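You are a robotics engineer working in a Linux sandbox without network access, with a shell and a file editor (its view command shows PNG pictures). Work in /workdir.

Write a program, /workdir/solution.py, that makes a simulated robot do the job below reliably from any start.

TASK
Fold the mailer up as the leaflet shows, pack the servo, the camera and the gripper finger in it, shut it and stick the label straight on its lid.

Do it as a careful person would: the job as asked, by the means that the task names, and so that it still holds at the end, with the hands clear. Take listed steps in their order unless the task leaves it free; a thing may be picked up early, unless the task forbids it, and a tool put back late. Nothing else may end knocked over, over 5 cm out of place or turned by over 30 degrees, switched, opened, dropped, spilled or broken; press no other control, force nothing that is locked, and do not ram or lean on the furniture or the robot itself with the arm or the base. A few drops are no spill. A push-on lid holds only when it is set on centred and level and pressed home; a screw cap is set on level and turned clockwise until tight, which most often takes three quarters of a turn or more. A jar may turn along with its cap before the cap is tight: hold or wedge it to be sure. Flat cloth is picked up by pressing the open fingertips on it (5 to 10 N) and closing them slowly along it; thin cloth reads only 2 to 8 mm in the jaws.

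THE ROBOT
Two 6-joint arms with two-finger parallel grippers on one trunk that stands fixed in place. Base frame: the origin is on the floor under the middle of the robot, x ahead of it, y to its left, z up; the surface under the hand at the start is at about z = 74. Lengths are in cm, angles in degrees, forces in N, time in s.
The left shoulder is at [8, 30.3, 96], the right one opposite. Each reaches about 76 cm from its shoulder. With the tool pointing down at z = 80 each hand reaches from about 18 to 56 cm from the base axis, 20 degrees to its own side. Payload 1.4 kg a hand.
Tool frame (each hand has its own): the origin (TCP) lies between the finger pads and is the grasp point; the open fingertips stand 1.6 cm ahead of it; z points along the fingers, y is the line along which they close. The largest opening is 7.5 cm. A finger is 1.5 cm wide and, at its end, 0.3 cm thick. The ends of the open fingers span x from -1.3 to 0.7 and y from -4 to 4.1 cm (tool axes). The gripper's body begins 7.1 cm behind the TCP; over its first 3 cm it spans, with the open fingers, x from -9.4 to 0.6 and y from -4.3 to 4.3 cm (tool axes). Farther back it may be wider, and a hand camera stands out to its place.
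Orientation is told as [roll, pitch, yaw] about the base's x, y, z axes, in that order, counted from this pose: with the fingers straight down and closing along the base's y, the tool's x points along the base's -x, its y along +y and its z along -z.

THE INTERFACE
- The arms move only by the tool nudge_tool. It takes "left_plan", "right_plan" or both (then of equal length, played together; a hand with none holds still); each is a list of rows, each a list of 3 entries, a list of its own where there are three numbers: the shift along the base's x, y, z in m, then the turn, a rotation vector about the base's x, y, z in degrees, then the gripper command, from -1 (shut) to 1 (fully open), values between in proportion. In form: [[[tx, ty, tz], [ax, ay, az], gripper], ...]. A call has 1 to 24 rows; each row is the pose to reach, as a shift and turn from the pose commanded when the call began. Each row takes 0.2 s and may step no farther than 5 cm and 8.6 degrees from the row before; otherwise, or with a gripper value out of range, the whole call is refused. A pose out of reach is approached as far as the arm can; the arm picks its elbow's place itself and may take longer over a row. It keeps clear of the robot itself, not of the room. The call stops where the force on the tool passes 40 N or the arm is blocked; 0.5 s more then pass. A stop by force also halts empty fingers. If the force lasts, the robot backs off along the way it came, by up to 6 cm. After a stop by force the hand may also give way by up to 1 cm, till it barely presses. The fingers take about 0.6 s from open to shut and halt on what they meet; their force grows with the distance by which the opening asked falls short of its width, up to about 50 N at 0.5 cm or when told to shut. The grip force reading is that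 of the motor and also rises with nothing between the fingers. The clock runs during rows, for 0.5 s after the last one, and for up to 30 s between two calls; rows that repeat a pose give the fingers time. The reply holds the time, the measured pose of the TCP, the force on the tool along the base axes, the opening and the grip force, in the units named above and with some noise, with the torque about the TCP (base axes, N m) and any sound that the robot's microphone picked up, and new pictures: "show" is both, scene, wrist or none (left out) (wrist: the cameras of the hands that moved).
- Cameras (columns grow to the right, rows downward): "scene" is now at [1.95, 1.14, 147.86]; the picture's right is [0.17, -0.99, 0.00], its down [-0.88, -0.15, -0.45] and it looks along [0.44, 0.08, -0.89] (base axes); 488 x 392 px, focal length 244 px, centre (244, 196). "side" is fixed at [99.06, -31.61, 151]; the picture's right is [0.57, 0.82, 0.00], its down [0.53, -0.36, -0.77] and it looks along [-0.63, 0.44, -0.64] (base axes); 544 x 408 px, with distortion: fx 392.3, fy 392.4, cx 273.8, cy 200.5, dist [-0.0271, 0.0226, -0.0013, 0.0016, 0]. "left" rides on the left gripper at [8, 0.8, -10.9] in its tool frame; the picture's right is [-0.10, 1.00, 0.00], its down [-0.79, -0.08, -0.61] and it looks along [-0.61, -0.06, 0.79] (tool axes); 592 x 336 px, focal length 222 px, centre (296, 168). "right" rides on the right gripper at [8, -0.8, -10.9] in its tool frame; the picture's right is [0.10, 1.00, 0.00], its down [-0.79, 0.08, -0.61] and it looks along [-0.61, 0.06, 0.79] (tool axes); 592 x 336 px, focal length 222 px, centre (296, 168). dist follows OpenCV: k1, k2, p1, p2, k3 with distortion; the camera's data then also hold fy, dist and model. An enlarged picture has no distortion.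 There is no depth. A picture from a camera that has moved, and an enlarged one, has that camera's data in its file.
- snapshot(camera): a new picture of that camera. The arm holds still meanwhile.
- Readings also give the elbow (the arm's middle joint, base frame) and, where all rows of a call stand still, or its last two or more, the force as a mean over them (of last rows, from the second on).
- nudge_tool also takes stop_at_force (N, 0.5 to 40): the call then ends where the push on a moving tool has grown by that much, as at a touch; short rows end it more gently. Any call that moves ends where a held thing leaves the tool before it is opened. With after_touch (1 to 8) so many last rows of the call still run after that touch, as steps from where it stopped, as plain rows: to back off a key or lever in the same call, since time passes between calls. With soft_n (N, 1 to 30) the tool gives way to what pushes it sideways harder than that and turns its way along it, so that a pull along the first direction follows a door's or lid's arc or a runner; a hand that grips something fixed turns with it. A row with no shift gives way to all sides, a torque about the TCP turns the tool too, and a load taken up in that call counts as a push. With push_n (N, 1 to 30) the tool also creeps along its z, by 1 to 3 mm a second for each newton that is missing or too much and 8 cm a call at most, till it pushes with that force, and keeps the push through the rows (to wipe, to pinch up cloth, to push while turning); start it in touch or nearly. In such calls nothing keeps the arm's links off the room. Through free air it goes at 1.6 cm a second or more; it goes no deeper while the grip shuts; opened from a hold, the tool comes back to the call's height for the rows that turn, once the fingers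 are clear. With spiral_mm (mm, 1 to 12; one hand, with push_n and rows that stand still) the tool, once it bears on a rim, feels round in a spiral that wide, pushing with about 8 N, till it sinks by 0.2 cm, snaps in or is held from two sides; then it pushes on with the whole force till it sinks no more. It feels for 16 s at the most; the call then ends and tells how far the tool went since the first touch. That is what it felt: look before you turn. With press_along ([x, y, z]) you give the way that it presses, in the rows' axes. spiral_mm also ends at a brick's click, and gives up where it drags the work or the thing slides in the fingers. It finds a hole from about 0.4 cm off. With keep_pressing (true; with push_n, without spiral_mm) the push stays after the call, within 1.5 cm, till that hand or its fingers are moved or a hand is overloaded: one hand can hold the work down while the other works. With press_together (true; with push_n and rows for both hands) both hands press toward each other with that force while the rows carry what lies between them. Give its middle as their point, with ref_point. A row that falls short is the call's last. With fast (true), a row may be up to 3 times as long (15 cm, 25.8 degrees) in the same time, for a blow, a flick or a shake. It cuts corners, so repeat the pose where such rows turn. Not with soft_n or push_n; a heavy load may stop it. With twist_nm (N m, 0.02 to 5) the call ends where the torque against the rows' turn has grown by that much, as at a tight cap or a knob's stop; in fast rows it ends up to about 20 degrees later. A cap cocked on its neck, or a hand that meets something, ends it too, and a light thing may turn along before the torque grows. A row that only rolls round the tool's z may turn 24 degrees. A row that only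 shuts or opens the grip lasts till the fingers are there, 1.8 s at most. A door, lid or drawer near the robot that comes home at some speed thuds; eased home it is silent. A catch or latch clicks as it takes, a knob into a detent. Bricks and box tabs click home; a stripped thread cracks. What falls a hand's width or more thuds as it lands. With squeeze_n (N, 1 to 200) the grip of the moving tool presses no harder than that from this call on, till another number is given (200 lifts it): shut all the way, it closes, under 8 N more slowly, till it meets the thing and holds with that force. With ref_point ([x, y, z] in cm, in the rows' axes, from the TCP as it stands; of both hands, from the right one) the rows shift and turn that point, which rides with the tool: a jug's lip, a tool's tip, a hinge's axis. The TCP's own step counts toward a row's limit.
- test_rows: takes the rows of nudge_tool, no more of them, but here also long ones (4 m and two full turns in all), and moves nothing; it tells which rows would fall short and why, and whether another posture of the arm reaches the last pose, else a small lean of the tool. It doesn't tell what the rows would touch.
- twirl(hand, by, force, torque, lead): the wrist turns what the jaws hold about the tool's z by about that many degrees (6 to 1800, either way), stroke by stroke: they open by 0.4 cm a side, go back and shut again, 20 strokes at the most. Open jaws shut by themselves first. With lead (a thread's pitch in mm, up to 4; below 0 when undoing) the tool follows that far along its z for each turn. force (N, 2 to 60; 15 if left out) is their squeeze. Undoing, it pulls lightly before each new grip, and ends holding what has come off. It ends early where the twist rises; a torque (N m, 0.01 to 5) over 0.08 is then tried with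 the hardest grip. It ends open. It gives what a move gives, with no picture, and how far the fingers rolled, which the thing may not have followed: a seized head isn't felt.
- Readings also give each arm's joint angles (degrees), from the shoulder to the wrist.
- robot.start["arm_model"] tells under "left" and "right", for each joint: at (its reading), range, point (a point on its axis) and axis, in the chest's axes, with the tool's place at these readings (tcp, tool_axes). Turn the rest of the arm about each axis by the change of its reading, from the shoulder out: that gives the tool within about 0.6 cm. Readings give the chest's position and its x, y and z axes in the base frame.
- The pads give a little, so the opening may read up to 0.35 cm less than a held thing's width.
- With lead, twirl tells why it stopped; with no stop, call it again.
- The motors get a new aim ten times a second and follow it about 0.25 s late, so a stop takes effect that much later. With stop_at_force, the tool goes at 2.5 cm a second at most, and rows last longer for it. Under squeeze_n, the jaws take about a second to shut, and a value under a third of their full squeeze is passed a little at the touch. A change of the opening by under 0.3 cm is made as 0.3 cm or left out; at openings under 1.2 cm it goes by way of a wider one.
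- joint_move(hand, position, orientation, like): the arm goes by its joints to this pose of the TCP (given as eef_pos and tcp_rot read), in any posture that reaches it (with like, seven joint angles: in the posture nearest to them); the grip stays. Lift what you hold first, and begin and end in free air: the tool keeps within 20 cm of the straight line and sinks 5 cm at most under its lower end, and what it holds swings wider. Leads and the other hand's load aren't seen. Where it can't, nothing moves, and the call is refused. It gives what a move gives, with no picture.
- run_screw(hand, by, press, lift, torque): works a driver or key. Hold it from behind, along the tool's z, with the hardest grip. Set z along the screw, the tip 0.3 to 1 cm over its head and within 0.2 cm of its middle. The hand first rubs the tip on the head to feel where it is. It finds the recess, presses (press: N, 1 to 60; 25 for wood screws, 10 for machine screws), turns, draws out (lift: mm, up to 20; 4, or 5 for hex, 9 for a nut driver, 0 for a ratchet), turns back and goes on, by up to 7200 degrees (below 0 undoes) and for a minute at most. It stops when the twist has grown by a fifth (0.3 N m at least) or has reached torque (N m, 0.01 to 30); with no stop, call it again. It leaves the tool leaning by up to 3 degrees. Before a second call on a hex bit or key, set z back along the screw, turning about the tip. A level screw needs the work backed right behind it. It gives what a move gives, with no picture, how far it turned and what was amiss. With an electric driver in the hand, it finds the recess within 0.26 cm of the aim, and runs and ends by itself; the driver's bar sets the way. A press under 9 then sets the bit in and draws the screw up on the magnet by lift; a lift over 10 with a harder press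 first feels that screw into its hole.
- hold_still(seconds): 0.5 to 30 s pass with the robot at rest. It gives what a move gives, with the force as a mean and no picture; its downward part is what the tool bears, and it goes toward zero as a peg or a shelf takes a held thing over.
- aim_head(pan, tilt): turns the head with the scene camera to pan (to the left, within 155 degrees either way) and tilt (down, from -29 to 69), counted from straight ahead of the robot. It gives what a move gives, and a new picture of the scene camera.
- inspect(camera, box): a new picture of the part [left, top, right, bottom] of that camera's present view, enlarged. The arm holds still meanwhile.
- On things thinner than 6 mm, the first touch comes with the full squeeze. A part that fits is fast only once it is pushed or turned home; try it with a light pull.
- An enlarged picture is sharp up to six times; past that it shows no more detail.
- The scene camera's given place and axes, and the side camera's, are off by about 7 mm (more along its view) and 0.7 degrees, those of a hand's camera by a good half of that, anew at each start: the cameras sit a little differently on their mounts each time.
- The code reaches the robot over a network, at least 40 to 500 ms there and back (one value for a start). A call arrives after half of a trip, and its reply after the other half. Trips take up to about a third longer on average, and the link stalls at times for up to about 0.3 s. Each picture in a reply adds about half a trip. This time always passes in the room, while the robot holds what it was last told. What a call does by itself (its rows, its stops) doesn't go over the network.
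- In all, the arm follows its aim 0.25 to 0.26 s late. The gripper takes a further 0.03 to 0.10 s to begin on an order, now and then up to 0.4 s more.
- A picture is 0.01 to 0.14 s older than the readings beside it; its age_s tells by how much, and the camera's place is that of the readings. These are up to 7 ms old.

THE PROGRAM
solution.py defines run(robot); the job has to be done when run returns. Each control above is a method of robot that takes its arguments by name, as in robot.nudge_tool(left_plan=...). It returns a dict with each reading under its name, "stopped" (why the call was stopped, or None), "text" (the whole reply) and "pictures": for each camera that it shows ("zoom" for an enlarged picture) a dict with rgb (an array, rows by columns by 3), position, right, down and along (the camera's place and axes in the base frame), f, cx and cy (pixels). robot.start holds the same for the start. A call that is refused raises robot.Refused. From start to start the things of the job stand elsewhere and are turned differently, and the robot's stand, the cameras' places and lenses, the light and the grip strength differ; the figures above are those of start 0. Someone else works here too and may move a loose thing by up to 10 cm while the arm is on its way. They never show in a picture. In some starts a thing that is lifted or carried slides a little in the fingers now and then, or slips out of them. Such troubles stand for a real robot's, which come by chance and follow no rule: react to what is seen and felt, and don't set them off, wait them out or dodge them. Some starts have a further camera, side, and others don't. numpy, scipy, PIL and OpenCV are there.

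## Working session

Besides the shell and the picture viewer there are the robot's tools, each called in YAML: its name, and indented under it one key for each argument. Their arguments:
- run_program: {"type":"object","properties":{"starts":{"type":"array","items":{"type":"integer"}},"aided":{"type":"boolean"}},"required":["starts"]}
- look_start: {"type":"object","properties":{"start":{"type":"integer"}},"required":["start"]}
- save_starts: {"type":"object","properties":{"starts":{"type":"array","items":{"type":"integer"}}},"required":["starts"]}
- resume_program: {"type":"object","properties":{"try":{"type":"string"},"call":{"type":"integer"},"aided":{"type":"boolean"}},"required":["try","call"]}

Start 0 reads:
t: 0.0
left_eef_pos: [33.22, 35.56, 95.55]
left_tcp_rot: [-0.3, 0.0, -0.5]
left_ft_force: [-0.8, -0.1, 0.1]
left_wrist_torque: [0.01, 0.04, -0.03]
left_finger_gap: 7.49
left_grip_force: 0.1
left_joint angles: [-10.1, 11.0, 0.0, 98.1, 71.0, 89.7, -10.6]
left_elbow: [12.9, 31.19, 121.91]
right_eef_pos: [27.2, 2.76, 95.67]
right_tcp_rot: [0.1, -0.4, 0.2]
right_ft_force: [0.3, -0.7, 0.9]
right_wrist_torque: [0.02, 0.0, 0.04]
right_finger_gap: 7.49
right_grip_force: 0.0
right_joint angles: [52.1, 32.8, 0.0, 67.5, 79.4, 90.3, 51.9]
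right_elbow: [15.99, -17.09, 118.2]
chest position: [0.01, -0.01, 96.0]
chest axes: [[1.0, -0.0004, 0.0], [0.0004, 1.0, 0.0], [0.0, 0.0, 1.0]]
head pan, tilt: [9.9, 63.2]
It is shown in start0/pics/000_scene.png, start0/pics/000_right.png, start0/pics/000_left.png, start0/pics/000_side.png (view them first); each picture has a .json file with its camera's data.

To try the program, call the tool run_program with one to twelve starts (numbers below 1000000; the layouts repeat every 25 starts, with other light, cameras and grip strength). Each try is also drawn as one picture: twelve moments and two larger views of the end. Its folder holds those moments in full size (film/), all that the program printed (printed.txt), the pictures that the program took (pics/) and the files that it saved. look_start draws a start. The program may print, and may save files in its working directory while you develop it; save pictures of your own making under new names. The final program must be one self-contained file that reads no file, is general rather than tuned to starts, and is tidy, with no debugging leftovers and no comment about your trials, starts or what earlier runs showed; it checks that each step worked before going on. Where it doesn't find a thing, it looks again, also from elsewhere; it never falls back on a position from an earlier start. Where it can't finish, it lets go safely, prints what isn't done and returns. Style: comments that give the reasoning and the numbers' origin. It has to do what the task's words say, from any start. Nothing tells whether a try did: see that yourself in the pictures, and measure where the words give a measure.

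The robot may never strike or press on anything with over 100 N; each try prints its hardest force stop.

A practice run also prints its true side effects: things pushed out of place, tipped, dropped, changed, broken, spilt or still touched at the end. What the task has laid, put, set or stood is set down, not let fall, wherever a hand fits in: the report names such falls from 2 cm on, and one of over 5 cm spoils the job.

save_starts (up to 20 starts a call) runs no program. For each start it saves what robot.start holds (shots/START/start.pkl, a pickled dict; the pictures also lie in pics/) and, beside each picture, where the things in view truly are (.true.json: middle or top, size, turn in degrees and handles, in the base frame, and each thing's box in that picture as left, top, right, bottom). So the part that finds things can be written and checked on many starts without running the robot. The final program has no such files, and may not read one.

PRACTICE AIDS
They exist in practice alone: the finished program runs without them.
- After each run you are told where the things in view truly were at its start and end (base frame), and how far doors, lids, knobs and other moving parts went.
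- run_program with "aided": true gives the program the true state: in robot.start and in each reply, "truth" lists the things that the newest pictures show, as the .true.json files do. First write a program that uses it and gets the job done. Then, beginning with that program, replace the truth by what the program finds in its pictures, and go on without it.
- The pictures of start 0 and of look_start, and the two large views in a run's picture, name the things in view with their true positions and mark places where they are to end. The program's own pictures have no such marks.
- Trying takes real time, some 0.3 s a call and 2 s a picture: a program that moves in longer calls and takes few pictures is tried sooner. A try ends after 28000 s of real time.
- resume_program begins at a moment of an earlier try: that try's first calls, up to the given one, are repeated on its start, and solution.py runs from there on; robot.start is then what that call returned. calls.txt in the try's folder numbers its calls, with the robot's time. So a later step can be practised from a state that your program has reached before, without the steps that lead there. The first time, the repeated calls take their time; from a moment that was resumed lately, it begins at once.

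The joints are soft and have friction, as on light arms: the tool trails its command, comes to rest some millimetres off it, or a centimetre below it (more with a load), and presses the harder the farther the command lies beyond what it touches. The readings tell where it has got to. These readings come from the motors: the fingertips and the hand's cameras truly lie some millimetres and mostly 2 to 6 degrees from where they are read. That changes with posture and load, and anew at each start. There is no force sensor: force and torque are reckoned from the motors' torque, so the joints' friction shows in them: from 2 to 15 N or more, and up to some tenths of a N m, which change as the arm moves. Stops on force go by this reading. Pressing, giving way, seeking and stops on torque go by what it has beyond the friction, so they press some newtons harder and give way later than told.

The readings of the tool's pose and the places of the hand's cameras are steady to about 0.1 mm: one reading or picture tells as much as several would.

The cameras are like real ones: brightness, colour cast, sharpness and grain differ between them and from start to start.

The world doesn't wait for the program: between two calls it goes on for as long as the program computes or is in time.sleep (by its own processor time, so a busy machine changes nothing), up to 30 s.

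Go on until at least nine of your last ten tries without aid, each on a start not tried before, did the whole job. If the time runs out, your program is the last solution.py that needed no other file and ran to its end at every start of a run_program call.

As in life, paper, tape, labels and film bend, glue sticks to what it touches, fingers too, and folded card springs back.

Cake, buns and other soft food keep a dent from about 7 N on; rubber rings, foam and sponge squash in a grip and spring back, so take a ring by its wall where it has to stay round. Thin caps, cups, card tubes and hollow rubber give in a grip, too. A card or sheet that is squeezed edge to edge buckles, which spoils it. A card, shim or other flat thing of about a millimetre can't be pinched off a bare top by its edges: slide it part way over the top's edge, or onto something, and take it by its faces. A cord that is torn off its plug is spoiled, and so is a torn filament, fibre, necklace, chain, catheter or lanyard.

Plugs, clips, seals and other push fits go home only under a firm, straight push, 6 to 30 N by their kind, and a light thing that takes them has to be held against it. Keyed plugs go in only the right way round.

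```bash
cd /workdir; ls -laR . | head -50; for f in start0/pics/*.json; do echo $f; cat $f; echo; done; nproc; free -g; python3 -V; pip list 2>/dev/null
```

```text
.:
total 16
drwxr-xr-x  4 agent agent 4096 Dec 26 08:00 .
drwxr-xr-x 22 root  root  4096 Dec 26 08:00 ..
drwxr-xr-x  2 agent agent 4096 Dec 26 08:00 pics
drwxr-xr-x  3 agent agent 4096 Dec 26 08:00 start0

./pics:
total 8
drwxr-xr-x 2 agent agent 4096 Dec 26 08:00 .
drwxr-xr-x 4 agent agent 4096 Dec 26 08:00 ..

./start0:
total 12
drwxr-xr-x 3 agent agent 4096 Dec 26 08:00 .
drwxr-xr-x 4 agent agent 4096 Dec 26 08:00 ..
drwxr-xr-x 2 agent agent 4096 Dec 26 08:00 pics

./start0/pics:
total 1144
drwxr-xr-x 2 agent agent   4096 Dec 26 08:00 .
drwxr-xr-x 3 agent agent   4096 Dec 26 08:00 ..
-rw-r--r-- 1 agent agent    198 Jan  1  1970 000_left.json
-rw-r--r-- 1 agent agent 254912 Jan  1  1970 000_left.png
-rw-r--r-- 1 agent agent    195 Jan  1  1970 000_right.json
-rw-r--r-- 1 agent agent 255228 Jan  1  1970 000_right.png
-rw-r--r-- 1 agent agent    193 Jan  1  1970 000_scene.json
-rw-r--r-- 1 agent agent 284694 Jan  1  1970 000_scene.png
-rw-r--r-- 1 agent agent    272 Jan  1  1970 000_side.json
-rw-r--r-- 1 agent agent 341812 Jan  1  1970 000_side.png
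start0/pics/000_left.json
{"position": [25.34, 36.53, 106.53], "right": [0.1057, 0.9944, -0.0053], "down": [0.7873, -0.0804, 0.6112], "along": [0.6074, -0.0688, -0.7915], "f": 222.2, "cx": 296.0, "cy": 168.0, "age_s": 0.043}
start0/pics/000_right.json
{"position": [19.08, 1.96, 106.55], "right": [-0.1016, 0.9948, 0.0006], "down": [0.7832, 0.0797, 0.6167], "along": [0.6134, 0.0631, -0.7872], "f": 222.2, "cx": 296.0, "cy": 168.0, "age_s": 0.018}
start0/pics/000_scene.json
{"position": [1.95, 1.14, 147.86], "right": [0.172, -0.9851, 0.0], "down": [-0.8796, -0.1536, -0.4502], "along": [0.4435, 0.0774, -0.8929], "f": 243.9, "cx": 244.0, "cy": 196.0, "age_s": 0.039}
start0/pics/000_side.json
{"position": [99.06, -31.61, 151.0], "right": [0.5681, 0.823, 0.0], "down": [0.5276, -0.3642, -0.7675], "along": [-0.6316, 0.436, -0.6411], "f": 392.3, "cx": 273.8, "cy": 200.5, "fy": 392.4, "dist": [-0.0271, 0.0226, -0.0013, 0.0016, 0], "model": "radial", "age_s": 0.031}
2
               total        used        free      shared  buff/cache   available
Mem:               3           0           3           0           0           3
Swap:              0           0           0
Python 3.13.15
```

View /workdir/start0/pics/000_scene.png

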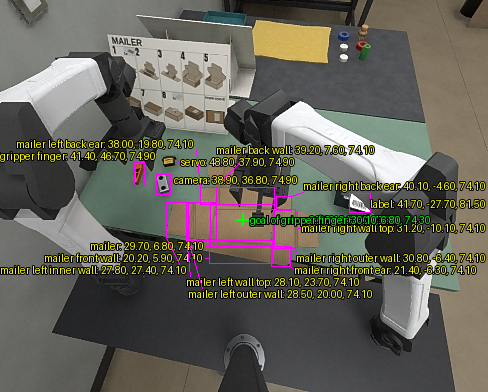

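View /workdir/start0/pics/000_right.png

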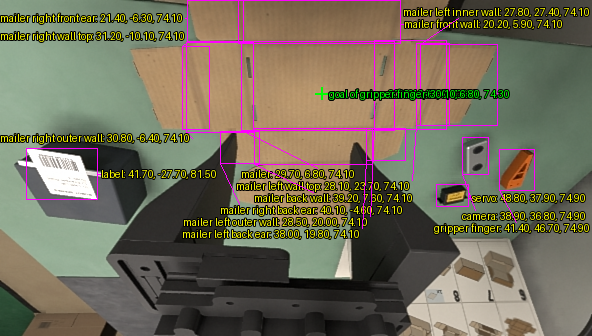

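View /workdir/start0/pics/000_left.png

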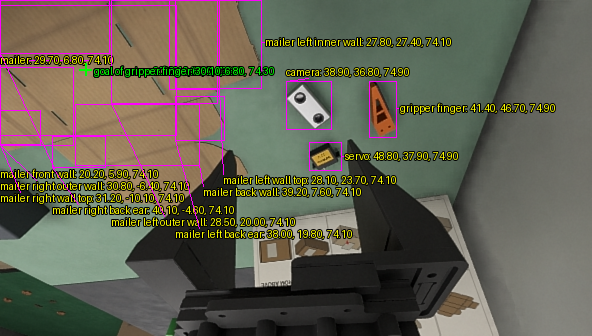

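View /workdir/start0/pics/000_side.png

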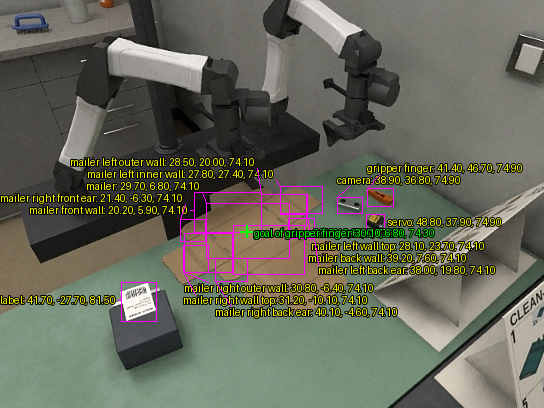

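save_starts:
  starts: [0,1,2,3,4,5,6,7,8,9,10,11,12]

```text
shots/0: start.pkl, pics/000_scene.true.json, pics/000_right.true.json, pics/000_left.true.json, pics/000_side.true.json
shots/1: start.pkl, pics/000_scene.true.json, pics/000_right.true.json, pics/000_left.true.json, pics/000_side.true.json
shots/2: start.pkl, pics/000_scene.true.json, pics/000_right.true.json, pics/000_left.true.json, pics/000_side.true.json
shots/3: start.pkl, pics/000_scene.true.json, pics/000_right.true.json, pics/000_left.true.json, pics/000_side.true.json
shots/4: start.pkl, pics/000_scene.true.json, pics/000_right.true.json, pics/000_left.true.json, pics/000_side.true.json
shots/5: start.pkl, pics/000_scene.true.json, pics/000_right.true.json, pics/000_left.true.json, pics/000_side.true.json
shots/6: start.pkl, pics/000_scene.true.json, pics/000_right.true.json, pics/000_left.true.json, pics/000_side.true.json
shots/7: start.pkl, pics/000_scene.true.json, pics/000_right.true.json, pics/000_left.true.json, pics/000_side.true.json
shots/8: start.pkl, pics/000_scene.true.json, pics/000_right.true.json, pics/000_left.true.json, pics/000_side.true.json
shots/9: start.pkl, pics/000_scene.true.json, pics/000_right.true.json, pics/000_left.true.json, pics/000_side.true.json
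shots/10: start.pkl, pics/000_scene.true.json, pics/000_right.true.json, pics/000_left.true.json, pics/000_side.true.json
shots/11: start.pkl, pics/000_scene.true.json, pics/000_right.true.json, pics/000_left.true.json, pics/000_side.true.json
shots/12: start.pkl, pics/000_scene.true.json, pics/000_right.true.json, pics/000_left.true.json, pics/000_side.true.json
```

```bash
cd /workdir; ls -R shots | head -40; python3 -c "
import pickle
d=pickle.load(open('shots/0/start.pkl','rb'))
for k,v in d.items():
    if k=='pictures':
        for c,p in v.items(): print(c,{a:(b.shape if hasattr(b,'shape') and b.size>10 else b) for a,b in p.items()})
    else: print(k,repr(v))
"; cat shots/0/pics/*scene*.true.json; python3 -c "import cv2,scipy,numpy;print(cv2.__version__,scipy.__version__,numpy.__version__)"; python3 -c "import matplotlib"; python3 -c "import mujoco"
```

```text
shots:
0
1
10
11
12
2
3
4
5
6
7
8
9

shots/0:
pics
start.pkl

shots/0/pics:
000_left.json
000_left.png
000_left.true.json
000_right.json
000_right.png
000_right.true.json
000_scene.json
000_scene.png
000_scene.true.json
000_side.json
000_side.png
000_side.true.json

shots/1:
pics
start.pkl

shots/1/pics:
000_left.json
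000_left.png
stopped None
text 't: 0.0\nleft_eef_pos: [33.22, 35.56, 95.55]\nleft_tcp_rot: [-0.3, 0.0, -0.5]\nleft_ft_force: [-0.8, -0.1, 0.1]\nleft_wrist_torque: [0.01, 0.04, -0.03]\nleft_finger_gap: 7.49\nleft_grip_force: 0.1\nleft_joint angles: [-10.1, 11.0, 0.0, 98.1, 71.0, 89.7, -10.6]\nleft_elbow: [12.9, 31.19, 121.91]\nright_eef_pos: [27.2, 2.76, 95.67]\nright_tcp_rot: [0.1, -0.4, 0.2]\nright_ft_force: [0.3, -0.7, 0.9]\nright_wrist_torque: [0.02, 0.0, 0.04]\nright_finger_gap: 7.49\nright_grip_force: 0.0\nright_joint angles: [52.1, 32.8, 0.0, 67.5, 79.4, 90.3, 51.9]\nright_elbow: [15.99, -17.09, 118.2]\nchest position: [0.01, -0.01, 96.0]\nchest axes: [[1.0, -0.0004, 0.0], [0.0004, 1.0, 0.0], [0.0, 0.0, 1.0]]\nhead pan, tilt: [9.9, 63.2]'
t 0.0
left_eef_pos [33.22, 35.56, 95.55]
left_tcp_rot [-0.3, 0.0, -0.5]
left_ft_force [-0.8, -0.1, 0.1]
left_wrist_torque [0.01, 0.04, -0.03]
left_finger_gap 7.49
left_grip_force 0.1
left_joint angles [-10.1, 11.0, 0.0, 98.1, 71.0, 89.7, -10.6]
left_elbow [12.9, 31.19, 121.91]
right_eef_pos [27.2, 2.76, 95.67]
right_tcp_rot [0.1, -0.4, 0.2]
right_ft_force [0.3, -0.7, 0.9]
right_wrist_torque [0.02, 0.0, 0.04]
right_finger_gap 7.49
right_grip_force 0.0
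right_joint angles [52.1, 32.8, 0.0, 67.5, 79.4, 90.3, 51.9]
right_elbow [15.99, -17.09, 118.2]
chest position [0.01, -0.01, 96.0]
chest axes [[1.0, -0.0004, 0.0], [0.0004, 1.0, 0.0], [0.0, 0.0, 1.0]]
head pan, tilt [9.9, 63.2]
scene {'position': array([  1.95,   1.14, 147.86]), 'right': array([ 0.172 , -0.9851,  0.    ]), 'down': array([-0.8796, -0.1536, -0.4502]), 'along': array([ 0.4435,  0.0774, -0.8929]), 'f': 243.9, 'cx': 244.0, 'cy': 196.0, 'age_s': 0.039, 'rgb': (392, 488, 3)}
right {'position': array([ 19.08,   1.96, 106.55]), 'right': array([-1.016e-01,  9.948e-01,  6.000e-04]), 'down': array([0.7832, 0.0797, 0.6167]), 'along': array([ 0.6134,  0.0631, -0.7872]), 'f': 222.2, 'cx': 296.0, 'cy': 168.0, 'age_s': 0.018, 'rgb': (336, 592, 3)}
left {'position': array([ 25.34,  36.53, 106.53]), 'right': array([ 0.1057,  0.9944, -0.0053]), 'down': array([ 0.7873, -0.0804,  0.6112]), 'along': array([ 0.6074, -0.0688, -0.7915]), 'f': 222.2, 'cx': 296.0, 'cy': 168.0, 'age_s': 0.043, 'rgb': (336, 592, 3)}
side {'position': array([ 99.06, -31.61, 151.  ]), 'right': array([0.5681, 0.823 , 0.    ]), 'down': array([ 0.5276, -0.3642, -0.7675]), 'along': array([-0.6316,  0.436 , -0.6411]), 'f': 392.3, 'cx': 273.8, 'cy': 200.5, 'fy': 392.4, 'dist': array([-0.0271,  0.0226, -0.0013,  0.0016,  0.    ]), 'model': 'radial', 'age_s': 0.031, 'rgb': (408, 544, 3)}
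arm_model {'left': {'at': [-10.11, 10.96, 0.0, 98.12, 71.02, 89.73, -10.59], 'range': [[-148.0, 173.0], [-88.0, 118.0], [0.0, 0.0], [2.0, 175.0], [-88.0, 88.0], [2.0, 178.0], [-118.0, 118.0]], 'point': [[6.0, 30.0, -4.09], [7.97, 30.35, 0.0], [7.97, 30.35, 0.0], [12.91, 31.23, 25.92], [37.64, 35.64, 23.58], [41.51, 36.33, 16.17], [37.62, 35.62, 12.65]], 'axis': [[0.0, 0.0, -1.0], [-0.1755, 0.9845, 0.0], [0.0, 0.0, 0.0], [-0.1755, 0.9845, 0.0], [-0.1755, 0.9845, 0.0], [0.9845, 0.1755, -0.0017], [0.0009, 0.005, 1.0]], 'slides': [False, False, False, False, False, False, False], 'tcp': [33.21, 35.59, -0.45], 'tool_axes': [[-1.0, 0.0084, 0.0008], [0.0084, 1.0, -0.005], [-0.0009, -0.005, -1.0]]}, 'right': {'at': [52.14, 32.75, 0.0, 67.55, 79.41, 90.27, 51.91], 'range': [[-148.0, 173.0], [-88.0, 118.0], [0.0, 0.0], [2.0, 175.0], [-88.0, 88.0], [2.0, 178.0], [-118.0, 118.0]], 'point': [[6.0, -30.0, -4.09], [7.23, -28.42, 0.0], [7.23, -28.42, 0.0], [15.99, -17.14, 22.2], [31.44, 2.74, 23.73], [33.89, 5.88, 16.35], [31.49, 2.77, 12.8]], 'axis': [[0.0, 0.0, 1.0], [-0.7895, 0.6137, 0.0], [0.0, 0.0, 0.0], [-0.7895, 0.6137, 0.0], [-0.7895, 0.6137, 0.0], [-0.6137, -0.7895, -0.0052], [0.0069, 0.0012, -1.0]], 'slides': [False, False, False, False, False, False, False], 'tcp': [27.18, 2.77, -0.33], 'tool_axes': [[-1.0, -0.004, -0.0069], [-0.004, 1.0, 0.0011], [0.0069, 0.0012, -1.0]]}}
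{"time_s": 0.0, "things": [{"name": "mailer", "centre": [29.7, 6.8, 74.1], "size": [19.6, 12.3, 0.3], "yaw": -85.0, "tilt": 0, "foot_top_z": [74.0, 74.3], "box": [210, 204, 274, 246]}, {"name": "servo", "centre": [48.8, 37.9, 74.9], "size": [5.4, 4.2, 1.8], "yaw": -69.0, "tilt": 0, "foot_top_z": [74.0, 75.8], "box": [161, 155, 177, 167]}, {"name": "mailer inside", "top": [30.1, 6.8, 74.3], "size": [15.2, 9.6], "yaw": -85.0}, {"name": "camera", "centre": [38.9, 36.8, 74.9], "size": [6.8, 3.4, 1.8], "yaw": -149.0, "tilt": 0, "foot_top_z": [74.0, 75.8], "box": [156, 174, 170, 194]}, {"name": "gripper finger", "centre": [41.4, 46.7, 74.9], "size": [8.0, 2.9, 1.8], "yaw": -156.0, "tilt": 0, "foot_top_z": [74.0, 75.8], "box": [134, 162, 144, 185]}, {"name": "label", "centre": [41.7, -27.7, 81.5], "size": [6.0, 8.0, 0.0], "yaw": -99.0, "tilt": 0, "foot_top_z": [81.5, 81.6], "box": [349, 193, 370, 212]}, {"name": "mailer front wall", "centre": [20.2, 5.9, 74.1], "moves": "turns", "axis": [-0.09, 1.0, 0.0], "pivot": [23.5, 6.2, 74.1], "now": 0.0, "shut_open": [90.0, 0.0], "box": [209, 240, 272, 263]}, {"name": "mailer left inner wall", "centre": [27.8, 27.4, 74.1], "handles": [[27.6, 29.9, 74.1]], "moves": "turns", "axis": [1.0, 0.09, 0.0], "pivot": [28.1, 24.0, 74.1], "now": 0.0, "shut_open": [90.0, 0.0], "box": [166, 202, 193, 237]}, {"name": "mailer right outer wall", "centre": [30.8, -6.4, 74.1], "moves": "turns", "axis": [-1.0, -0.09, 0.0], "pivot": [30.5, -3.0, 74.1], "now": 0.0, "shut_open": [90.0, 0.0], "box": [273, 209, 295, 248]}, {"name": "mailer right front ear", "centre": [21.4, -6.3, 74.1], "handles": [[22.0, -8.4, 74.1]], "moves": "turns", "axis": [-1.0, -0.09, 0.0], "pivot": [20.9, -3.5, 74.1], "now": 0.0, "shut_open": [90.0, 0.0], "box": [271, 246, 290, 266]}, {"name":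 "mailer left wall top", "centre": [28.1, 23.7, 74.1], "moves": "turns", "axis": [1.0, 0.09, 0.0], "pivot": [28.2, 23.3, 74.1], "now": 0.0, "shut_open": [90.0, 0.0], "box": [186, 203, 195, 237]}, {"name": "mailer back wall", "centre": [39.2, 7.6, 74.1], "moves": "turns", "axis": [0.09, -1.0, 0.0], "pivot": [35.8, 7.3, 74.1], "now": -0.0, "shut_open": [90.0, 0.0], "box": [216, 187, 274, 209]}, {"name": "mailer right wall top", "centre": [31.2, -10.1, 74.1], "moves": "turns", "axis": [-1.0, -0.09, 0.0], "pivot": [31.2, -9.8, 74.1], "now": 0.0, "shut_open": [90.0, 0.0], "box": [295, 212, 297, 247]}, {"name": "mailer right back ear", "centre": [40.1, -4.6, 74.1], "handles": [[39.9, -6.8, 74.1]], "moves": "turns", "axis": [-1.0, -0.09, 0.0], "pivot": [40.1, -1.8, 74.1], "now": 0.0, "shut_open": [90.0, 0.0], "box": [276, 196, 291, 210]}, {"name": "mailer left outer wall", "centre": [28.5, 20.0, 74.1], "moves": "turns", "axis": [1.0, 0.09, 0.0], "pivot": [28.8, 16.6, 74.1], "now": 0.0, "shut_open": [90.0, 0.0], "box": [188, 202, 216, 240]}, {"name": "mailer left back ear", "centre": [38.0, 19.8, 74.1], "handles": [[37.4, 22.0, 74.1]], "moves": "turns", "axis": [1.0, 0.09, 0.0], "pivot": [38.4, 17.1, 74.1], "now": 0.0, "shut_open": [90.0, 0.0], "box": [200, 187, 219, 204]}]}4.12.0 1.16.1 2.3.5Traceback (most recent call last):
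  File "<string>", line 1, in <module>
    import matplotlib
ModuleNotFoundError: No module named 'matplotlib'
```

save_starts:
  starts: [13,14,15,16,17,18,19,20,21,22,23,24]

```text
shots/13: start.pkl, pics/000_scene.true.json, pics/000_right.true.json, pics/000_left.true.json, pics/000_side.true.json
shots/14: start.pkl, pics/000_scene.true.json, pics/000_right.true.json, pics/000_left.true.json, pics/000_side.true.json
shots/15: start.pkl, pics/000_scene.true.json, pics/000_right.true.json, pics/000_left.true.json, pics/000_side.true.json
shots/16: start.pkl, pics/000_scene.true.json, pics/000_right.true.json, pics/000_left.true.json, pics/000_side.true.json
shots/17: start.pkl, pics/000_scene.true.json, pics/000_right.true.json, pics/000_left.true.json, pics/000_side.true.json
shots/18: start.pkl, pics/000_scene.true.json, pics/000_right.true.json, pics/000_left.true.json, pics/000_side.true.json
shots/19: start.pkl, pics/000_scene.true.json, pics/000_right.true.json, pics/000_left.true.json, pics/000_side.true.json
shots/20: start.pkl, pics/000_scene.true.json, pics/000_right.true.json, pics/000_left.true.json, pics/000_side.true.json
shots/21: start.pkl, pics/000_scene.true.json, pics/000_right.true.json, pics/000_left.true.json, pics/000_side.true.json
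shots/22: start.pkl, pics/000_scene.true.json, pics/000_right.true.json, pics/000_left.true.json, pics/000_side.true.json
shots/23: start.pkl, pics/000_scene.true.json, pics/000_right.true.json, pics/000_left.true.json, pics/000_side.true.json
shots/24: start.pkl, pics/000_scene.true.json, pics/000_right.true.json, pics/000_left.true.json, pics/000_side.true.json
```

```bash
cd /workdir; mkdir -p dev; cat > dev/ls_truth.py <<'E'
import json,glob,sys,pickle
def truth(s):
    T={}
    for f in glob.glob(f'/workdir/shots/{s}/pics/*.true.json'):
        for t in json.load(open(f))['things']:
            T[t['name']]=t
    return T
if __name__=='__main__':
    T=truth(int(sys.argv[1]))
    for k in sorted(T):
        t=dict(T[k]); t.pop('box',None); print(t)
E
python3 dev/ls_truth.py 0; python3 - <<'E'
import sys; sys.path.insert(0,'/workdir/dev')
from ls_truth import *
names=set()
for s in range(25):
    T=truth(s); names|=set(T)
    d=pickle.load(open(f'/workdir/shots/{s}/start.pkl','rb'))
    print(s,[ (k,T[k]['centre'],T[k]['yaw']) for k in ['mailer','label'] if k in T], T['mailer']['size'] if 'mailer' in T else None, list(d['pictures']), d['left_eef_pos'],d['right_eef_pos'],d['chest position'])
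    print('    ',[ (k,T[k]['centre'],T[k]['yaw'],T[k]['size']) for k in ['servo','camera','gripper finger'] if k in T])
print(sorted(names))
E
```

```text
{'name': 'camera', 'centre': [38.9, 36.8, 74.9], 'size': [6.8, 3.4, 1.8], 'yaw': -149.0, 'tilt': 0, 'foot_top_z': [74.0, 75.8]}
{'name': 'gripper finger', 'centre': [41.4, 46.7, 74.9], 'size': [8.0, 2.9, 1.8], 'yaw': -156.0, 'tilt': 0, 'foot_top_z': [74.0, 75.8]}
{'name': 'label', 'centre': [41.7, -27.7, 81.5], 'size': [6.0, 8.0, 0.0], 'yaw': -99.0, 'tilt': 0, 'foot_top_z': [81.5, 81.6]}
{'name': 'mailer', 'centre': [29.7, 6.8, 74.1], 'size': [19.6, 12.3, 0.3], 'yaw': -85.0, 'tilt': 0, 'foot_top_z': [74.0, 74.3]}
{'name': 'mailer back wall', 'centre': [39.2, 7.6, 74.1], 'moves': 'turns', 'axis': [0.09, -1.0, 0.0], 'pivot': [35.8, 7.3, 74.1], 'now': -0.0, 'shut_open': [90.0, 0.0]}
{'name': 'mailer front wall', 'centre': [20.2, 5.9, 74.1], 'moves': 'turns', 'axis': [-0.09, 1.0, 0.0], 'pivot': [23.5, 6.2, 74.1], 'now': 0.0, 'shut_open': [90.0, 0.0]}
{'name': 'mailer inside', 'top': [30.1, 6.8, 74.3], 'size': [15.2, 9.6], 'yaw': -85.0}
{'name': 'mailer left back ear', 'centre': [38.0, 19.8, 74.1], 'handles': [[37.4, 22.0, 74.1]], 'moves': 'turns', 'axis': [1.0, 0.09, 0.0], 'pivot': [38.4, 17.1, 74.1], 'now': 0.0, 'shut_open': [90.0, 0.0]}
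{'name': 'mailer left inner wall', 'centre': [27.8, 27.4, 74.1], 'handles': [[27.6, 29.9, 74.1]], 'moves': 'turns', 'axis': [1.0, 0.09, 0.0], 'pivot': [28.1, 24.0, 74.1], 'now': 0.0, 'shut_open': [90.0, 0.0]}
{'name': 'mailer left outer wall', 'centre': [28.5, 20.0, 74.1], 'moves': 'turns', 'axis': [1.0, 0.09, 0.0], 'pivot': [28.8, 16.6, 74.1], 'now': 0.0, 'shut_open': [90.0, 0.0]}
{'name': 'mailer left wall top', 'centre': [28.1, 23.7, 74.1], 'moves': 'turns', 'axis': [1.0, 0.09, 0.0], 'pivot': [28.2, 23.3, 74.1], 'now': 0.0, 'shut_open': [90.0, 0.0]}
{'name': 'mailer right back ear', 'centre': [40.1, -4.6, 74.1], 'handles': [[39.9, -6.8, 74.1]], 'moves': 'turns', 'axis': [-1.0, -0.09, 0.0], 'pivot': [40.1, -1.8, 74.1], 'now': 0.0, 'shut_open': [90.0, 0.0]}
{'name': 'mailer right front ear', 'centre': [21.4, -6.3, 74.1], 'handles': [[22.0, -8.4, 74.1]], 'moves': 'turns', 'axis': [-1.0, -0.09, 0.0], 'pivot': [20.9, -3.5, 74.1], 'now': 0.0, 'shut_open': [90.0, 0.0]}
{'name': 'mailer right outer wall', 'centre': [30.8, -6.4, 74.1], 'moves': 'turns', 'axis': [-1.0, -0.09, 0.0], 'pivot': [30.5, -3.0, 74.1], 'now': 0.0, 'shut_open': [90.0, 0.0]}
{'name': 'mailer right wall top', 'centre': [31.2, -10.1, 74.1], 'moves': 'turns', 'axis': [-1.0, -0.09, 0.0], 'pivot': [31.2, -9.8, 74.1], 'now': 0.0, 'shut_open': [90.0, 0.0]}
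{'name': 'servo', 'centre': [48.8, 37.9, 74.9], 'size': [5.4, 4.2, 1.8], 'yaw': -69.0, 'tilt': 0, 'foot_top_z': [74.0, 75.8]}
0 [('mailer', [29.7, 6.8, 74.1], -85.0), ('label', [41.7, -27.7, 81.5], -99.0)] [19.6, 12.3, 0.3] ['scene', 'right', 'left', 'side'] [33.22, 35.56, 95.55] [27.2, 2.76, 95.67] [0.01, -0.01, 96.0]
     [('servo', [48.8, 37.9, 74.9], -69.0, [5.4, 4.2, 1.8]), ('camera', [38.9, 36.8, 74.9], -149.0, [6.8, 3.4, 1.8]), ('gripper finger', [41.4, 46.7, 74.9], -156.0, [8.0, 2.9, 1.8])]
1 [('mailer', [47.2, -1.9, 74.1], -158.0), ('label', [35.0, -35.0, 81.5], -111.0)] [19.6, 12.3, 0.3] ['scene', 'right', 'left', 'side'] [33.54, 20.92, 95.56] [28.75, -42.29, 100.04] [0.01, -0.02, 96.01]
     [('servo', [35.4, 14.1, 74.9], 149.0, [5.4, 4.2, 1.8]), ('camera', [39.6, 45.6, 74.9], 102.0, [6.8, 3.4, 1.8]), ('gripper finger', [42.2, 35.6, 74.9], -24.0, [8.0, 2.9, 1.8])]
2 [('mailer', [47.7, -8.1, 74.1], 33.0), ('label', [65.7, -31.1, 81.5], -82.0)] [19.6, 12.3, 0.3] ['scene', 'right', 'left', 'side'] [35.52, 17.65, 95.59] [28.2, -43.56, 95.35] [-0.02, 0.0, 96.01]
     [('servo', [38.4, 31.2, 74.9], 81.0, [5.4, 4.2, 1.8]), ('camera', [51.1, 39.9, 74.9], 95.0, [6.8, 3.4, 1.8]), ('gripper finger', [62.5, 33.0, 74.9], 26.0, [8.0, 2.9, 1.8])]
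3 [('mailer', [35.7, 3.3, 74.1], -99.0), ('label', [54.6, -33.5, 81.5], -64.0)] [19.6, 12.3, 0.3] ['scene', 'right', 'left', 'side'] [30.78, 24.62, 95.6] [27.18, -2.78, 97.61] [-0.0, 0.01, 96.0]
     [('servo', [50.4, 47.1, 74.9], 143.0, [5.4, 4.2, 1.8]), ('camera', [39.7, 33.0, 74.9], 81.0, [6.8, 3.4, 1.8]), ('gripper finger', [39.8, 43.7, 74.9], 123.0, [8.0, 2.9, 1.8])]
4 [('mailer', [40.9, -19.2, 74.1], -27.0), ('label', [53.2, -42.4, 81.5], -105.0)] [19.6, 12.3, 0.3] ['scene', 'right', 'left', 'side'] [30.97, 12.25, 95.64] [37.42, -18.68, 95.6] [0.01, -0.0, 96.0]
     [('servo', [41.3, 38.5, 74.9], -83.0, [5.4, 4.2, 1.8]), ('camera', [48.1, 17.0, 74.9], 27.0, [6.8, 3.4, 1.8]), ('gripper finger', [38.4, 17.7, 74.9], -131.0, [8.0, 2.9, 1.8])]
5 [('mailer', [34.2, 8.1, 74.1], -110.0), ('label', [39.1, -31.7, 81.5], -76.0)] [19.6, 12.3, 0.3] ['scene', 'right', 'left', 'side'] [32.67, 34.78, 95.54] [27.12, 1.34, 95.73] [0.01, 0.01, 96.0]
     [('servo', [54.1, 45.6, 74.9], 45.0, [5.4, 4.2, 1.8]), ('camera', [57.5, 30.6, 74.9], -30.0, [6.8, 3.4, 1.8]), ('gripper finger', [40.7, 37.7, 74.9], 2.0, [8.0, 2.9, 1.8])]
6 [('mailer', [40.1, -6.8, 74.1], -117.0), ('label', [46.0, -45.5, 81.5], -68.0)] [19.6, 12.3, 0.3] ['scene', 'right', 'left', 'side'] [30.96, 11.82, 95.62] [31.57, -10.49, 95.61] [-0.0, -0.0, 96.01]
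     [('servo', [30.7, 17.1, 74.9], -54.0, [5.4, 4.2, 1.8]), ('camera', [48.5, 21.3, 74.9], 25.0, [6.8, 3.4, 1.8]), ('gripper finger', [40.1, 31.6, 74.9], -34.0, [8.0, 2.9, 1.8])]
7 [('mailer', [33.5, -2.3, 74.1], -78.0), ('label', [43.8, -38.1, 81.5], -123.0)] [19.6, 12.3, 0.3] ['scene', 'right', 'left', 'side'] [24.35, 48.76, 95.44] [26.78, -5.65, 95.59] [-0.01, -0.0, 96.02]
     [('servo', [44.0, 19.6, 74.9], 101.0, [5.4, 4.2, 1.8]), ('camera', [48.8, 35.5, 74.9], 65.0, [6.8, 3.4, 1.8]), ('gripper finger', [52.9, 23.7, 74.9], 118.0, [8.0, 2.9, 1.8])]
8 [('mailer', [34.5, -18.1, 74.1], -77.0), ('label', [54.9, -36.8, 81.5], -113.0)] [19.6, 12.3, 0.3] ['scene', 'right', 'left', 'side'] [31.85, 9.11, 95.83] [28.14, -17.93, 101.59] [-0.0, 0.03, 96.01]
     [('servo', [39.2, 15.8, 74.9], 118.0, [5.4, 4.2, 1.8]), ('camera', [44.5, 23.9, 74.9], -2.0, [6.8, 3.4, 1.8]), ('gripper finger', [52.7, 11.8, 74.9], 35.0, [8.0, 2.9, 1.8])]
9 [('mailer', [41.5, -2.2, 74.1], -100.0), ('label', [33.0, -38.2, 81.5], -105.0)] [19.6, 12.3, 0.3] ['scene', 'right', 'left', 'side'] [33.24, 21.04, 95.52] [29.57, -40.97, 99.93] [0.02, -0.01, 96.0]
     [('servo', [28.5, 40.4, 74.9], 28.0, [5.4, 4.2, 1.8]), ('camera', [27.8, 25.1, 74.9], 112.0, [6.8, 3.4, 1.8]), ('gripper finger', [45.3, 44.8, 74.9], 16.0, [8.0, 2.9, 1.8])]
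10 [('mailer', [32.6, 8.5, 74.1], -93.0), ('label', [28.5, -27.2, 81.5], -120.0)] [19.6, 12.3, 0.3] ['scene', 'right', 'left', 'side'] [27.48, 37.37, 95.54] [27.2, -0.75, 95.62] [0.0, 0.02, 96.01]
     [('servo', [49.4, 40.3, 74.9], -25.0, [5.4, 4.2, 1.8]), ('camera', [38.3, 40.7, 74.9], -82.0, [6.8, 3.4, 1.8]), ('gripper finger', [40.2, 51.2, 74.9], 104.0, [8.0, 2.9, 1.8])]
11 [('mailer', [33.0, -9.2, 74.1], -96.0), ('label', [37.0, -49.2, 81.5], -83.0)] [19.6, 12.3, 0.3] ['scene', 'right', 'left', 'side'] [25.94, 8.15, 101.27] [33.6, -20.29, 95.61] [-0.0, 0.01, 95.99]
     [('servo', [38.5, 22.0, 74.9], 145.0, [5.4, 4.2, 1.8]), ('camera', [47.9, 11.9, 74.9], 33.0, [6.8, 3.4, 1.8]), ('gripper finger', [20.4, 11.2, 74.9], -14.0, [8.0, 2.9, 1.8])]
12 [('mailer', [39.2, -10.4, 74.1], 25.0), ('label', [54.2, -39.6, 81.5], -71.0)] [19.6, 12.3, 0.3] ['scene', 'right', 'left', 'side'] [33.75, 20.75, 95.62] [31.23, -11.48, 95.62] [-0.01, 0.02, 96.0]
     [('servo', [50.3, 18.3, 74.9], 139.0, [5.4, 4.2, 1.8]), ('camera', [34.7, 35.3, 74.9], 63.0, [6.8, 3.4, 1.8]), ('gripper finger', [49.8, 35.0, 74.9], -145.0, [8.0, 2.9, 1.8])]
13 [('mailer', [42.4, -11.1, 74.1], 11.0), ('label', [36.9, -34.7, 81.5], -128.0)] [19.6, 12.3, 0.3] ['scene', 'right', 'left', 'side'] [33.11, 21.63, 99.16] [30.65, -13.18, 95.65] [-0.01, -0.01, 96.01]
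     [('servo', [27.7, 30.7, 74.9], 35.0, [5.4, 4.2, 1.8]), ('camera', [37.2, 29.1, 74.9], -50.0, [6.8, 3.4, 1.8]), ('gripper finger', [47.8, 28.8, 74.9], -98.0, [8.0, 2.9, 1.8])]
14 [('mailer', [36.4, 0.5, 74.1], -78.0), ('label', [60.9, -36.9, 81.5], -127.0)] [19.6, 12.3, 0.3] ['scene', 'right', 'left', 'side'] [33.32, 21.38, 99.05] [27.2, -2.95, 95.6] [-0.0, 0.0, 96.01]
     [('servo', [47.9, 34.4, 74.9], 139.0, [5.4, 4.2, 1.8]), ('camera', [28.0, 34.9, 74.9], 90.0, [6.8, 3.4, 1.8]), ('gripper finger', [36.7, 31.0, 74.9], 34.0, [8.0, 2.9, 1.8])]
15 [('mailer', [37.6, -10.2, 74.1], -112.0), ('label', [57.3, -42.2, 81.5], -78.0)] [19.6, 12.3, 0.3] ['scene', 'right', 'left', 'side'] [26.71, 45.76, 95.56] [34.23, -19.61, 95.58] [0.01, -0.01, 96.01]
     [('servo', [30.5, 35.8, 74.9], 7.0, [5.4, 4.2, 1.8]), ('camera', [55.5, 6.6, 74.9], 122.0, [6.8, 3.4, 1.8]), ('gripper finger', [49.5, 23.2, 74.9], 36.0, [8.0, 2.9, 1.8])]
16 [('mailer', [47.6, -10.9, 74.1], -113.0), ('label', [56.3, -36.9, 81.5], -120.0)] [19.6, 12.3, 0.3] ['scene', 'right', 'left', 'side'] [30.73, 13.22, 95.64] [30.71, -13.02, 95.62] [-0.01, 0.02, 95.99]
     [('servo', [41.4, 41.0, 74.9], 12.0, [5.4, 4.2, 1.8]), ('camera', [39.4, 15.8, 74.9], 131.0, [6.8, 3.4, 1.8]), ('gripper finger', [53.7, 34.1, 74.9], -50.0, [8.0, 2.9, 1.8])]
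17 [('mailer', [52.0, -23.9, 74.1], 22.0), ('label', [43.3, -46.0, 81.5], -120.0)] [19.6, 12.3, 0.3] ['scene', 'right', 'left', 'side'] [26.8, 4.83, 100.02] [31.25, -24.07, 95.61] [0.0, -0.0, 95.99]
     [('servo', [28.2, 13.5, 74.9], -163.0, [5.4, 4.2, 1.8]), ('camera', [45.5, 13.7, 74.9], 113.0, [6.8, 3.4, 1.8]), ('gripper finger', [40.7, 31.3, 74.9], 42.0, [8.0, 2.9, 1.8])]
18 [('mailer', [43.8, -4.4, 74.1], -100.0), ('label', [36.3, -40.7, 81.5], -119.0)] [19.6, 12.3, 0.3] ['scene', 'right', 'left', 'side'] [35.69, 17.08, 95.65] [30.31, -13.65, 100.92] [-0.01, -0.01, 96.0]
     [('servo', [55.2, 24.0, 74.9], 94.0, [5.4, 4.2, 1.8]), ('camera', [36.4, 23.0, 74.9], -147.0, [6.8, 3.4, 1.8]), ('gripper finger', [46.1, 30.4, 74.9], -74.0, [8.0, 2.9, 1.8])]
19 [('mailer', [36.0, -4.1, 74.1], -108.0), ('label', [50.8, -32.7, 81.5], -81.0)] [19.6, 12.3, 0.3] ['scene', 'right', 'left', 'side'] [23.67, 49.21, 99.31] [32.27, -8.27, 95.68] [0.0, -0.01, 96.01]
     [('servo', [52.2, 34.7, 74.9], -130.0, [5.4, 4.2, 1.8]), ('camera', [34.4, 29.0, 74.9], -117.0, [6.8, 3.4, 1.8]), ('gripper finger', [47.3, 25.9, 74.9], -160.0, [8.0, 2.9, 1.8])]
20 [('mailer', [37.8, 4.7, 74.1], -108.0), ('label', [51.3, -36.5, 81.5], -79.0)] [19.6, 12.3, 0.3] ['scene', 'right', 'left', 'side'] [32.8, 22.12, 95.68] [26.71, -5.76, 95.59] [-0.0, -0.01, 96.0]
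     [('servo', [55.5, 27.1, 74.9], 138.0, [5.4, 4.2, 1.8]), ('camera', [32.2, 39.0, 74.9], -83.0, [6.8, 3.4, 1.8]), ('gripper finger', [41.4, 37.1, 74.9], -168.0, [8.0, 2.9, 1.8])]
21 [('mailer', [53.3, -4.4, 74.1], 141.0), ('label', [40.0, -48.2, 81.5], -77.0)] [19.6, 12.3, 0.3] ['scene', 'right', 'left', 'side'] [25.97, 46.71, 97.9] [35.57, -16.99, 95.61] [-0.01, -0.0, 96.01]
     [('servo', [58.1, 19.0, 74.9], 118.0, [5.4, 4.2, 1.8]), ('camera', [44.2, 28.8, 74.9], 86.0, [6.8, 3.4, 1.8]), ('gripper finger', [34.3, 21.2, 74.9], 70.0, [8.0, 2.9, 1.8])]
22 [('mailer', [44.3, 1.7, 74.1], 39.0), ('label', [48.4, -27.1, 81.5], -126.0)] [19.6, 12.3, 0.3] ['scene', 'right', 'left', 'side'] [33.53, 25.53, 95.56] [29.72, -40.35, 99.64] [0.01, 0.0, 96.01]
     [('servo', [52.9, 26.8, 74.9], 112.0, [5.4, 4.2, 1.8]), ('camera', [35.6, 40.4, 74.9], 45.0, [6.8, 3.4, 1.8]), ('gripper finger', [51.3, 42.6, 74.9], 87.0, [8.0, 2.9, 1.8])]
23 [('mailer', [42.8, 10.3, 74.1], -99.0), ('label', [39.7, -29.2, 81.5], -92.0)] [19.6, 12.3, 0.3] ['scene', 'right', 'left', 'side'] [31.14, 34.54, 95.54] [31.76, -34.85, 98.27] [0.0, -0.0, 96.0]
     [('servo', [25.9, 39.0, 74.9], 161.0, [5.4, 4.2, 1.8]), ('camera', [31.0, 47.8, 74.9], 102.0, [6.8, 3.4, 1.8]), ('gripper finger', [38.2, 57.5, 74.9], 47.0, [8.0, 2.9, 1.8])]
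24 [('mailer', [39.1, -2.1, 74.1], -78.0), ('label', [53.7, -38.6, 81.5], -93.0)] [19.6, 12.3, 0.3] ['scene', 'right', 'left', 'side'] [23.73, 49.35, 95.44] [26.83, -5.3, 95.58] [-0.02, 0.01, 96.0]
     [('servo', [55.0, 25.9, 74.9], 162.0, [5.4, 4.2, 1.8]), ('camera', [33.7, 30.9, 74.9], 19.0, [6.8, 3.4, 1.8]), ('gripper finger', [60.7, 35.9, 74.9], 12.0, [8.0, 2.9, 1.8])]
['camera', 'gripper finger', 'label', 'label feeder', 'leaflet', 'mailer', 'mailer back wall', 'mailer front wall', 'mailer inside', 'mailer left back ear', 'mailer left front ear', 'mailer left inner wall', 'mailer left lid wing', 'mailer left outer wall', 'mailer left wall top', 'mailer lid', 'mailer right back ear', 'mailer right front ear', 'mailer right inner wall', 'mailer right lid wing', 'mailer right outer wall', 'mailer right wall top', 'mailer tuck flap', 'servo']
```

```bash
cd /workdir; python3 - <<'E'
import cv2,numpy as np
for name,rng in [('a',range(0,12)),('b',range(12,24))]:
    ims=[cv2.imread(f'shots/{s}/pics/000_scene.png') for s in rng]
    ims=[cv2.resize(i,(488,392)) for i in ims]
    for i,s in zip(ims,rng): cv2.putText(i,str(s),(5,20),0,0.7,(0,255,255),2)
    cv2.imwrite(f'dev/sheet_{name}.png',np.vstack([np.hstack(ims[r*4:r*4+4]) for r in range(3)]))
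E
python3 dev/ls_truth.py 9; python3 dev/ls_truth.py 1
```

```text
{'name': 'camera', 'centre': [27.8, 25.1, 74.9], 'size': [6.8, 3.4, 1.8], 'yaw': 112.0, 'tilt': 0, 'foot_top_z': [74.0, 75.8]}
{'name': 'gripper finger', 'centre': [45.3, 44.8, 74.9], 'size': [8.0, 2.9, 1.8], 'yaw': 16.0, 'tilt': 0, 'foot_top_z': [74.0, 75.8]}
{'name': 'label', 'centre': [33.0, -38.2, 81.5], 'size': [6.0, 8.0, 0.0], 'yaw': -105.0, 'tilt': 0, 'foot_top_z': [81.5, 81.6]}
{'name': 'label feeder', 'centre': [37.1, -39.3, 77.7], 'size': [12.0, 11.8, 7.5], 'yaw': -105.0, 'tilt': 0, 'foot_top_z': [74.0, 81.5]}
{'name': 'mailer', 'centre': [41.5, -2.2, 74.1], 'size': [19.6, 12.3, 0.3], 'yaw': -100.0, 'tilt': 0, 'foot_top_z': [74.0, 74.3]}
{'name': 'mailer back wall', 'centre': [50.9, -3.9, 74.1], 'moves': 'turns', 'axis': [-0.18, -0.98, 0.0], 'pivot': [47.6, -3.3, 74.1], 'now': -0.0, 'shut_open': [90.0, 0.0]}
{'name': 'mailer front wall', 'centre': [32.1, -0.5, 74.1], 'moves': 'turns', 'axis': [0.18, 0.98, 0.0], 'pivot': [35.5, -1.1, 74.1], 'now': 0.0, 'shut_open': [90.0, 0.0]}
{'name': 'mailer inside', 'top': [41.9, -2.3, 74.3], 'size': [15.2, 9.6], 'yaw': -100.0}
{'name': 'mailer left back ear', 'centre': [53.0, 8.2, 74.1], 'handles': [[53.0, 10.4, 74.1]], 'moves': 'turns', 'axis': [0.98, -0.18, 0.0], 'pivot': [52.7, 5.4, 74.1], 'now': 0.0, 'shut_open': [90.0, 0.0]}
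{'name': 'mailer left front ear', 'centre': [34.4, 11.6, 74.1], 'handles': [[35.2, 13.6, 74.1]], 'moves': 'turns', 'axis': [0.98, -0.18, 0.0], 'pivot': [33.7, 8.9, 74.1], 'now': -0.0, 'shut_open': [90.0, 0.0]}
{'name': 'mailer left inner wall', 'centre': [45.2, 18.1, 74.1], 'handles': [[45.7, 20.7, 74.1]], 'moves': 'turns', 'axis': [0.98, -0.18, 0.0], 'pivot': [44.6, 14.8, 74.1], 'now': 0.0, 'shut_open': [90.0, 0.0]}
{'name': 'mailer left outer wall', 'centre': [43.9, 10.8, 74.1], 'moves': 'turns', 'axis': [0.98, -0.18, 0.0], 'pivot': [43.3, 7.5, 74.1], 'now': 0.0, 'shut_open': [90.0, 0.0]}
{'name': 'mailer left wall top', 'centre': [44.5, 14.5, 74.1], 'moves': 'turns', 'axis': [0.98, -0.18, 0.0], 'pivot': [44.5, 14.2, 74.1], 'now': 0.0, 'shut_open': [90.0, 0.0]}
{'name': 'mailer right inner wall', 'centre': [37.8, -22.5, 74.1], 'handles': [[37.3, -25.1, 74.1]], 'moves': 'turns', 'axis': [-0.98, 0.18, 0.0], 'pivot': [38.4, -19.2, 74.1], 'now': 0.0, 'shut_open': [90.0, 0.0]}
{'name': 'mailer right wall top', 'centre': [38.5, -18.9, 74.1], 'moves': 'turns', 'axis': [-0.98, 0.18, 0.0], 'pivot': [38.5, -18.5, 74.1], 'now': 0.0, 'shut_open': [90.0, 0.0]}
{'name': 'servo', 'centre': [28.5, 40.4, 74.9], 'size': [5.4, 4.2, 1.8], 'yaw': 28.0, 'tilt': 0, 'foot_top_z': [74.0, 75.8]}
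{'name': 'camera', 'centre': [39.6, 45.6, 74.9], 'size': [6.8, 3.4, 1.8], 'yaw': 102.0, 'tilt': 0, 'foot_top_z': [74.0, 75.8]}
{'name': 'gripper finger', 'centre': [42.2, 35.6, 74.9], 'size': [8.0, 2.9, 1.8], 'yaw': -24.0, 'tilt': 0, 'foot_top_z': [74.0, 75.8]}
{'name': 'label', 'centre': [35.0, -35.0, 81.5], 'size': [6.0, 8.0, 0.0], 'yaw': -111.0, 'tilt': 0, 'foot_top_z': [81.5, 81.6]}
{'name': 'label feeder', 'centre': [39.0, -36.5, 77.7], 'size': [12.0, 11.8, 7.5], 'yaw': -111.0, 'tilt': 0, 'foot_top_z': [74.0, 81.5]}
{'name': 'mailer', 'centre': [47.2, -1.9, 74.1], 'size': [19.6, 12.3, 0.3], 'yaw': -158.0, 'tilt': 0, 'foot_top_z': [74.0, 74.3]}
{'name': 'mailer front wall', 'centre': [43.7, 6.9, 74.1], 'moves': 'turns', 'axis': [0.93, 0.37, 0.0], 'pivot': [44.9, 3.8, 74.1], 'now': 0.0, 'shut_open': [90.0, 0.0]}
{'name': 'mailer inside', 'top': [47.3, -2.3, 74.3], 'size': [15.2, 9.6], 'yaw': -158.0}
{'name': 'mailer left front ear', 'centre': [55.1, 11.4, 74.1], 'handles': [[57.3, 11.8, 74.1]], 'moves': 'turns', 'axis': [0.37, -0.93, 0.0], 'pivot': [52.4, 10.5, 74.1], 'now': -0.0, 'shut_open': [90.0, 0.0]}
{'name': 'mailer left outer wall', 'centre': [59.5, 3.0, 74.1], 'moves': 'turns', 'axis': [0.37, -0.93, 0.0], 'pivot': [56.3, 1.7, 74.1], 'now': 0.0, 'shut_open': [90.0, 0.0]}
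{'name': 'mailer right back ear', 'centre': [39.3, -15.2, 74.1], 'handles': [[37.1, -15.7, 74.1]], 'moves': 'turns', 'axis': [-0.37, 0.93, 0.0], 'pivot': [42.0, -14.4, 74.1], 'now': 0.0, 'shut_open': [90.0, 0.0]}
{'name': 'mailer right front ear', 'centre': [32.3, 2.3, 74.1], 'handles': [[30.4, 1.1, 74.1]], 'moves': 'turns', 'axis': [-0.37, 0.93, 0.0], 'pivot': [34.8, 3.5, 74.1], 'now': -0.0, 'shut_open': [90.0, 0.0]}
{'name': 'mailer right inner wall', 'centre': [28.0, -9.6, 74.1], 'handles': [[25.6, -10.6, 74.1]], 'moves': 'turns', 'axis': [-0.37, 0.93, 0.0], 'pivot': [31.1, -8.4, 74.1], 'now': 0.0, 'shut_open': [90.0, 0.0]}
{'name': 'mailer right lid wing', 'centre': [43.8, -23.7, 74.1], 'handles': [[41.9, -25.8, 74.1]], 'moves': 'turns', 'axis': [-0.37, 0.93, 0.0], 'pivot': [46.1, -22.6, 74.1], 'now': 0.0, 'shut_open': [90.0, 0.0]}
{'name': 'mailer right outer wall', 'centre': [34.9, -6.8, 74.1], 'moves': 'turns', 'axis': [-0.37, 0.93, 0.0], 'pivot': [38.1, -5.6, 74.1], 'now': 0.0, 'shut_open': [90.0, 0.0]}
{'name': 'mailer right wall top', 'centre': [31.4, -8.2, 74.1], 'moves': 'turns', 'axis': [-0.37, 0.93, 0.0], 'pivot': [31.8, -8.1, 74.1], 'now': 0.0, 'shut_open': [90.0, 0.0]}
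{'name': 'servo', 'centre': [35.4, 14.1, 74.9], 'size': [5.4, 4.2, 1.8], 'yaw': 149.0, 'tilt': 0, 'foot_top_z': [74.0, 75.8]}
```

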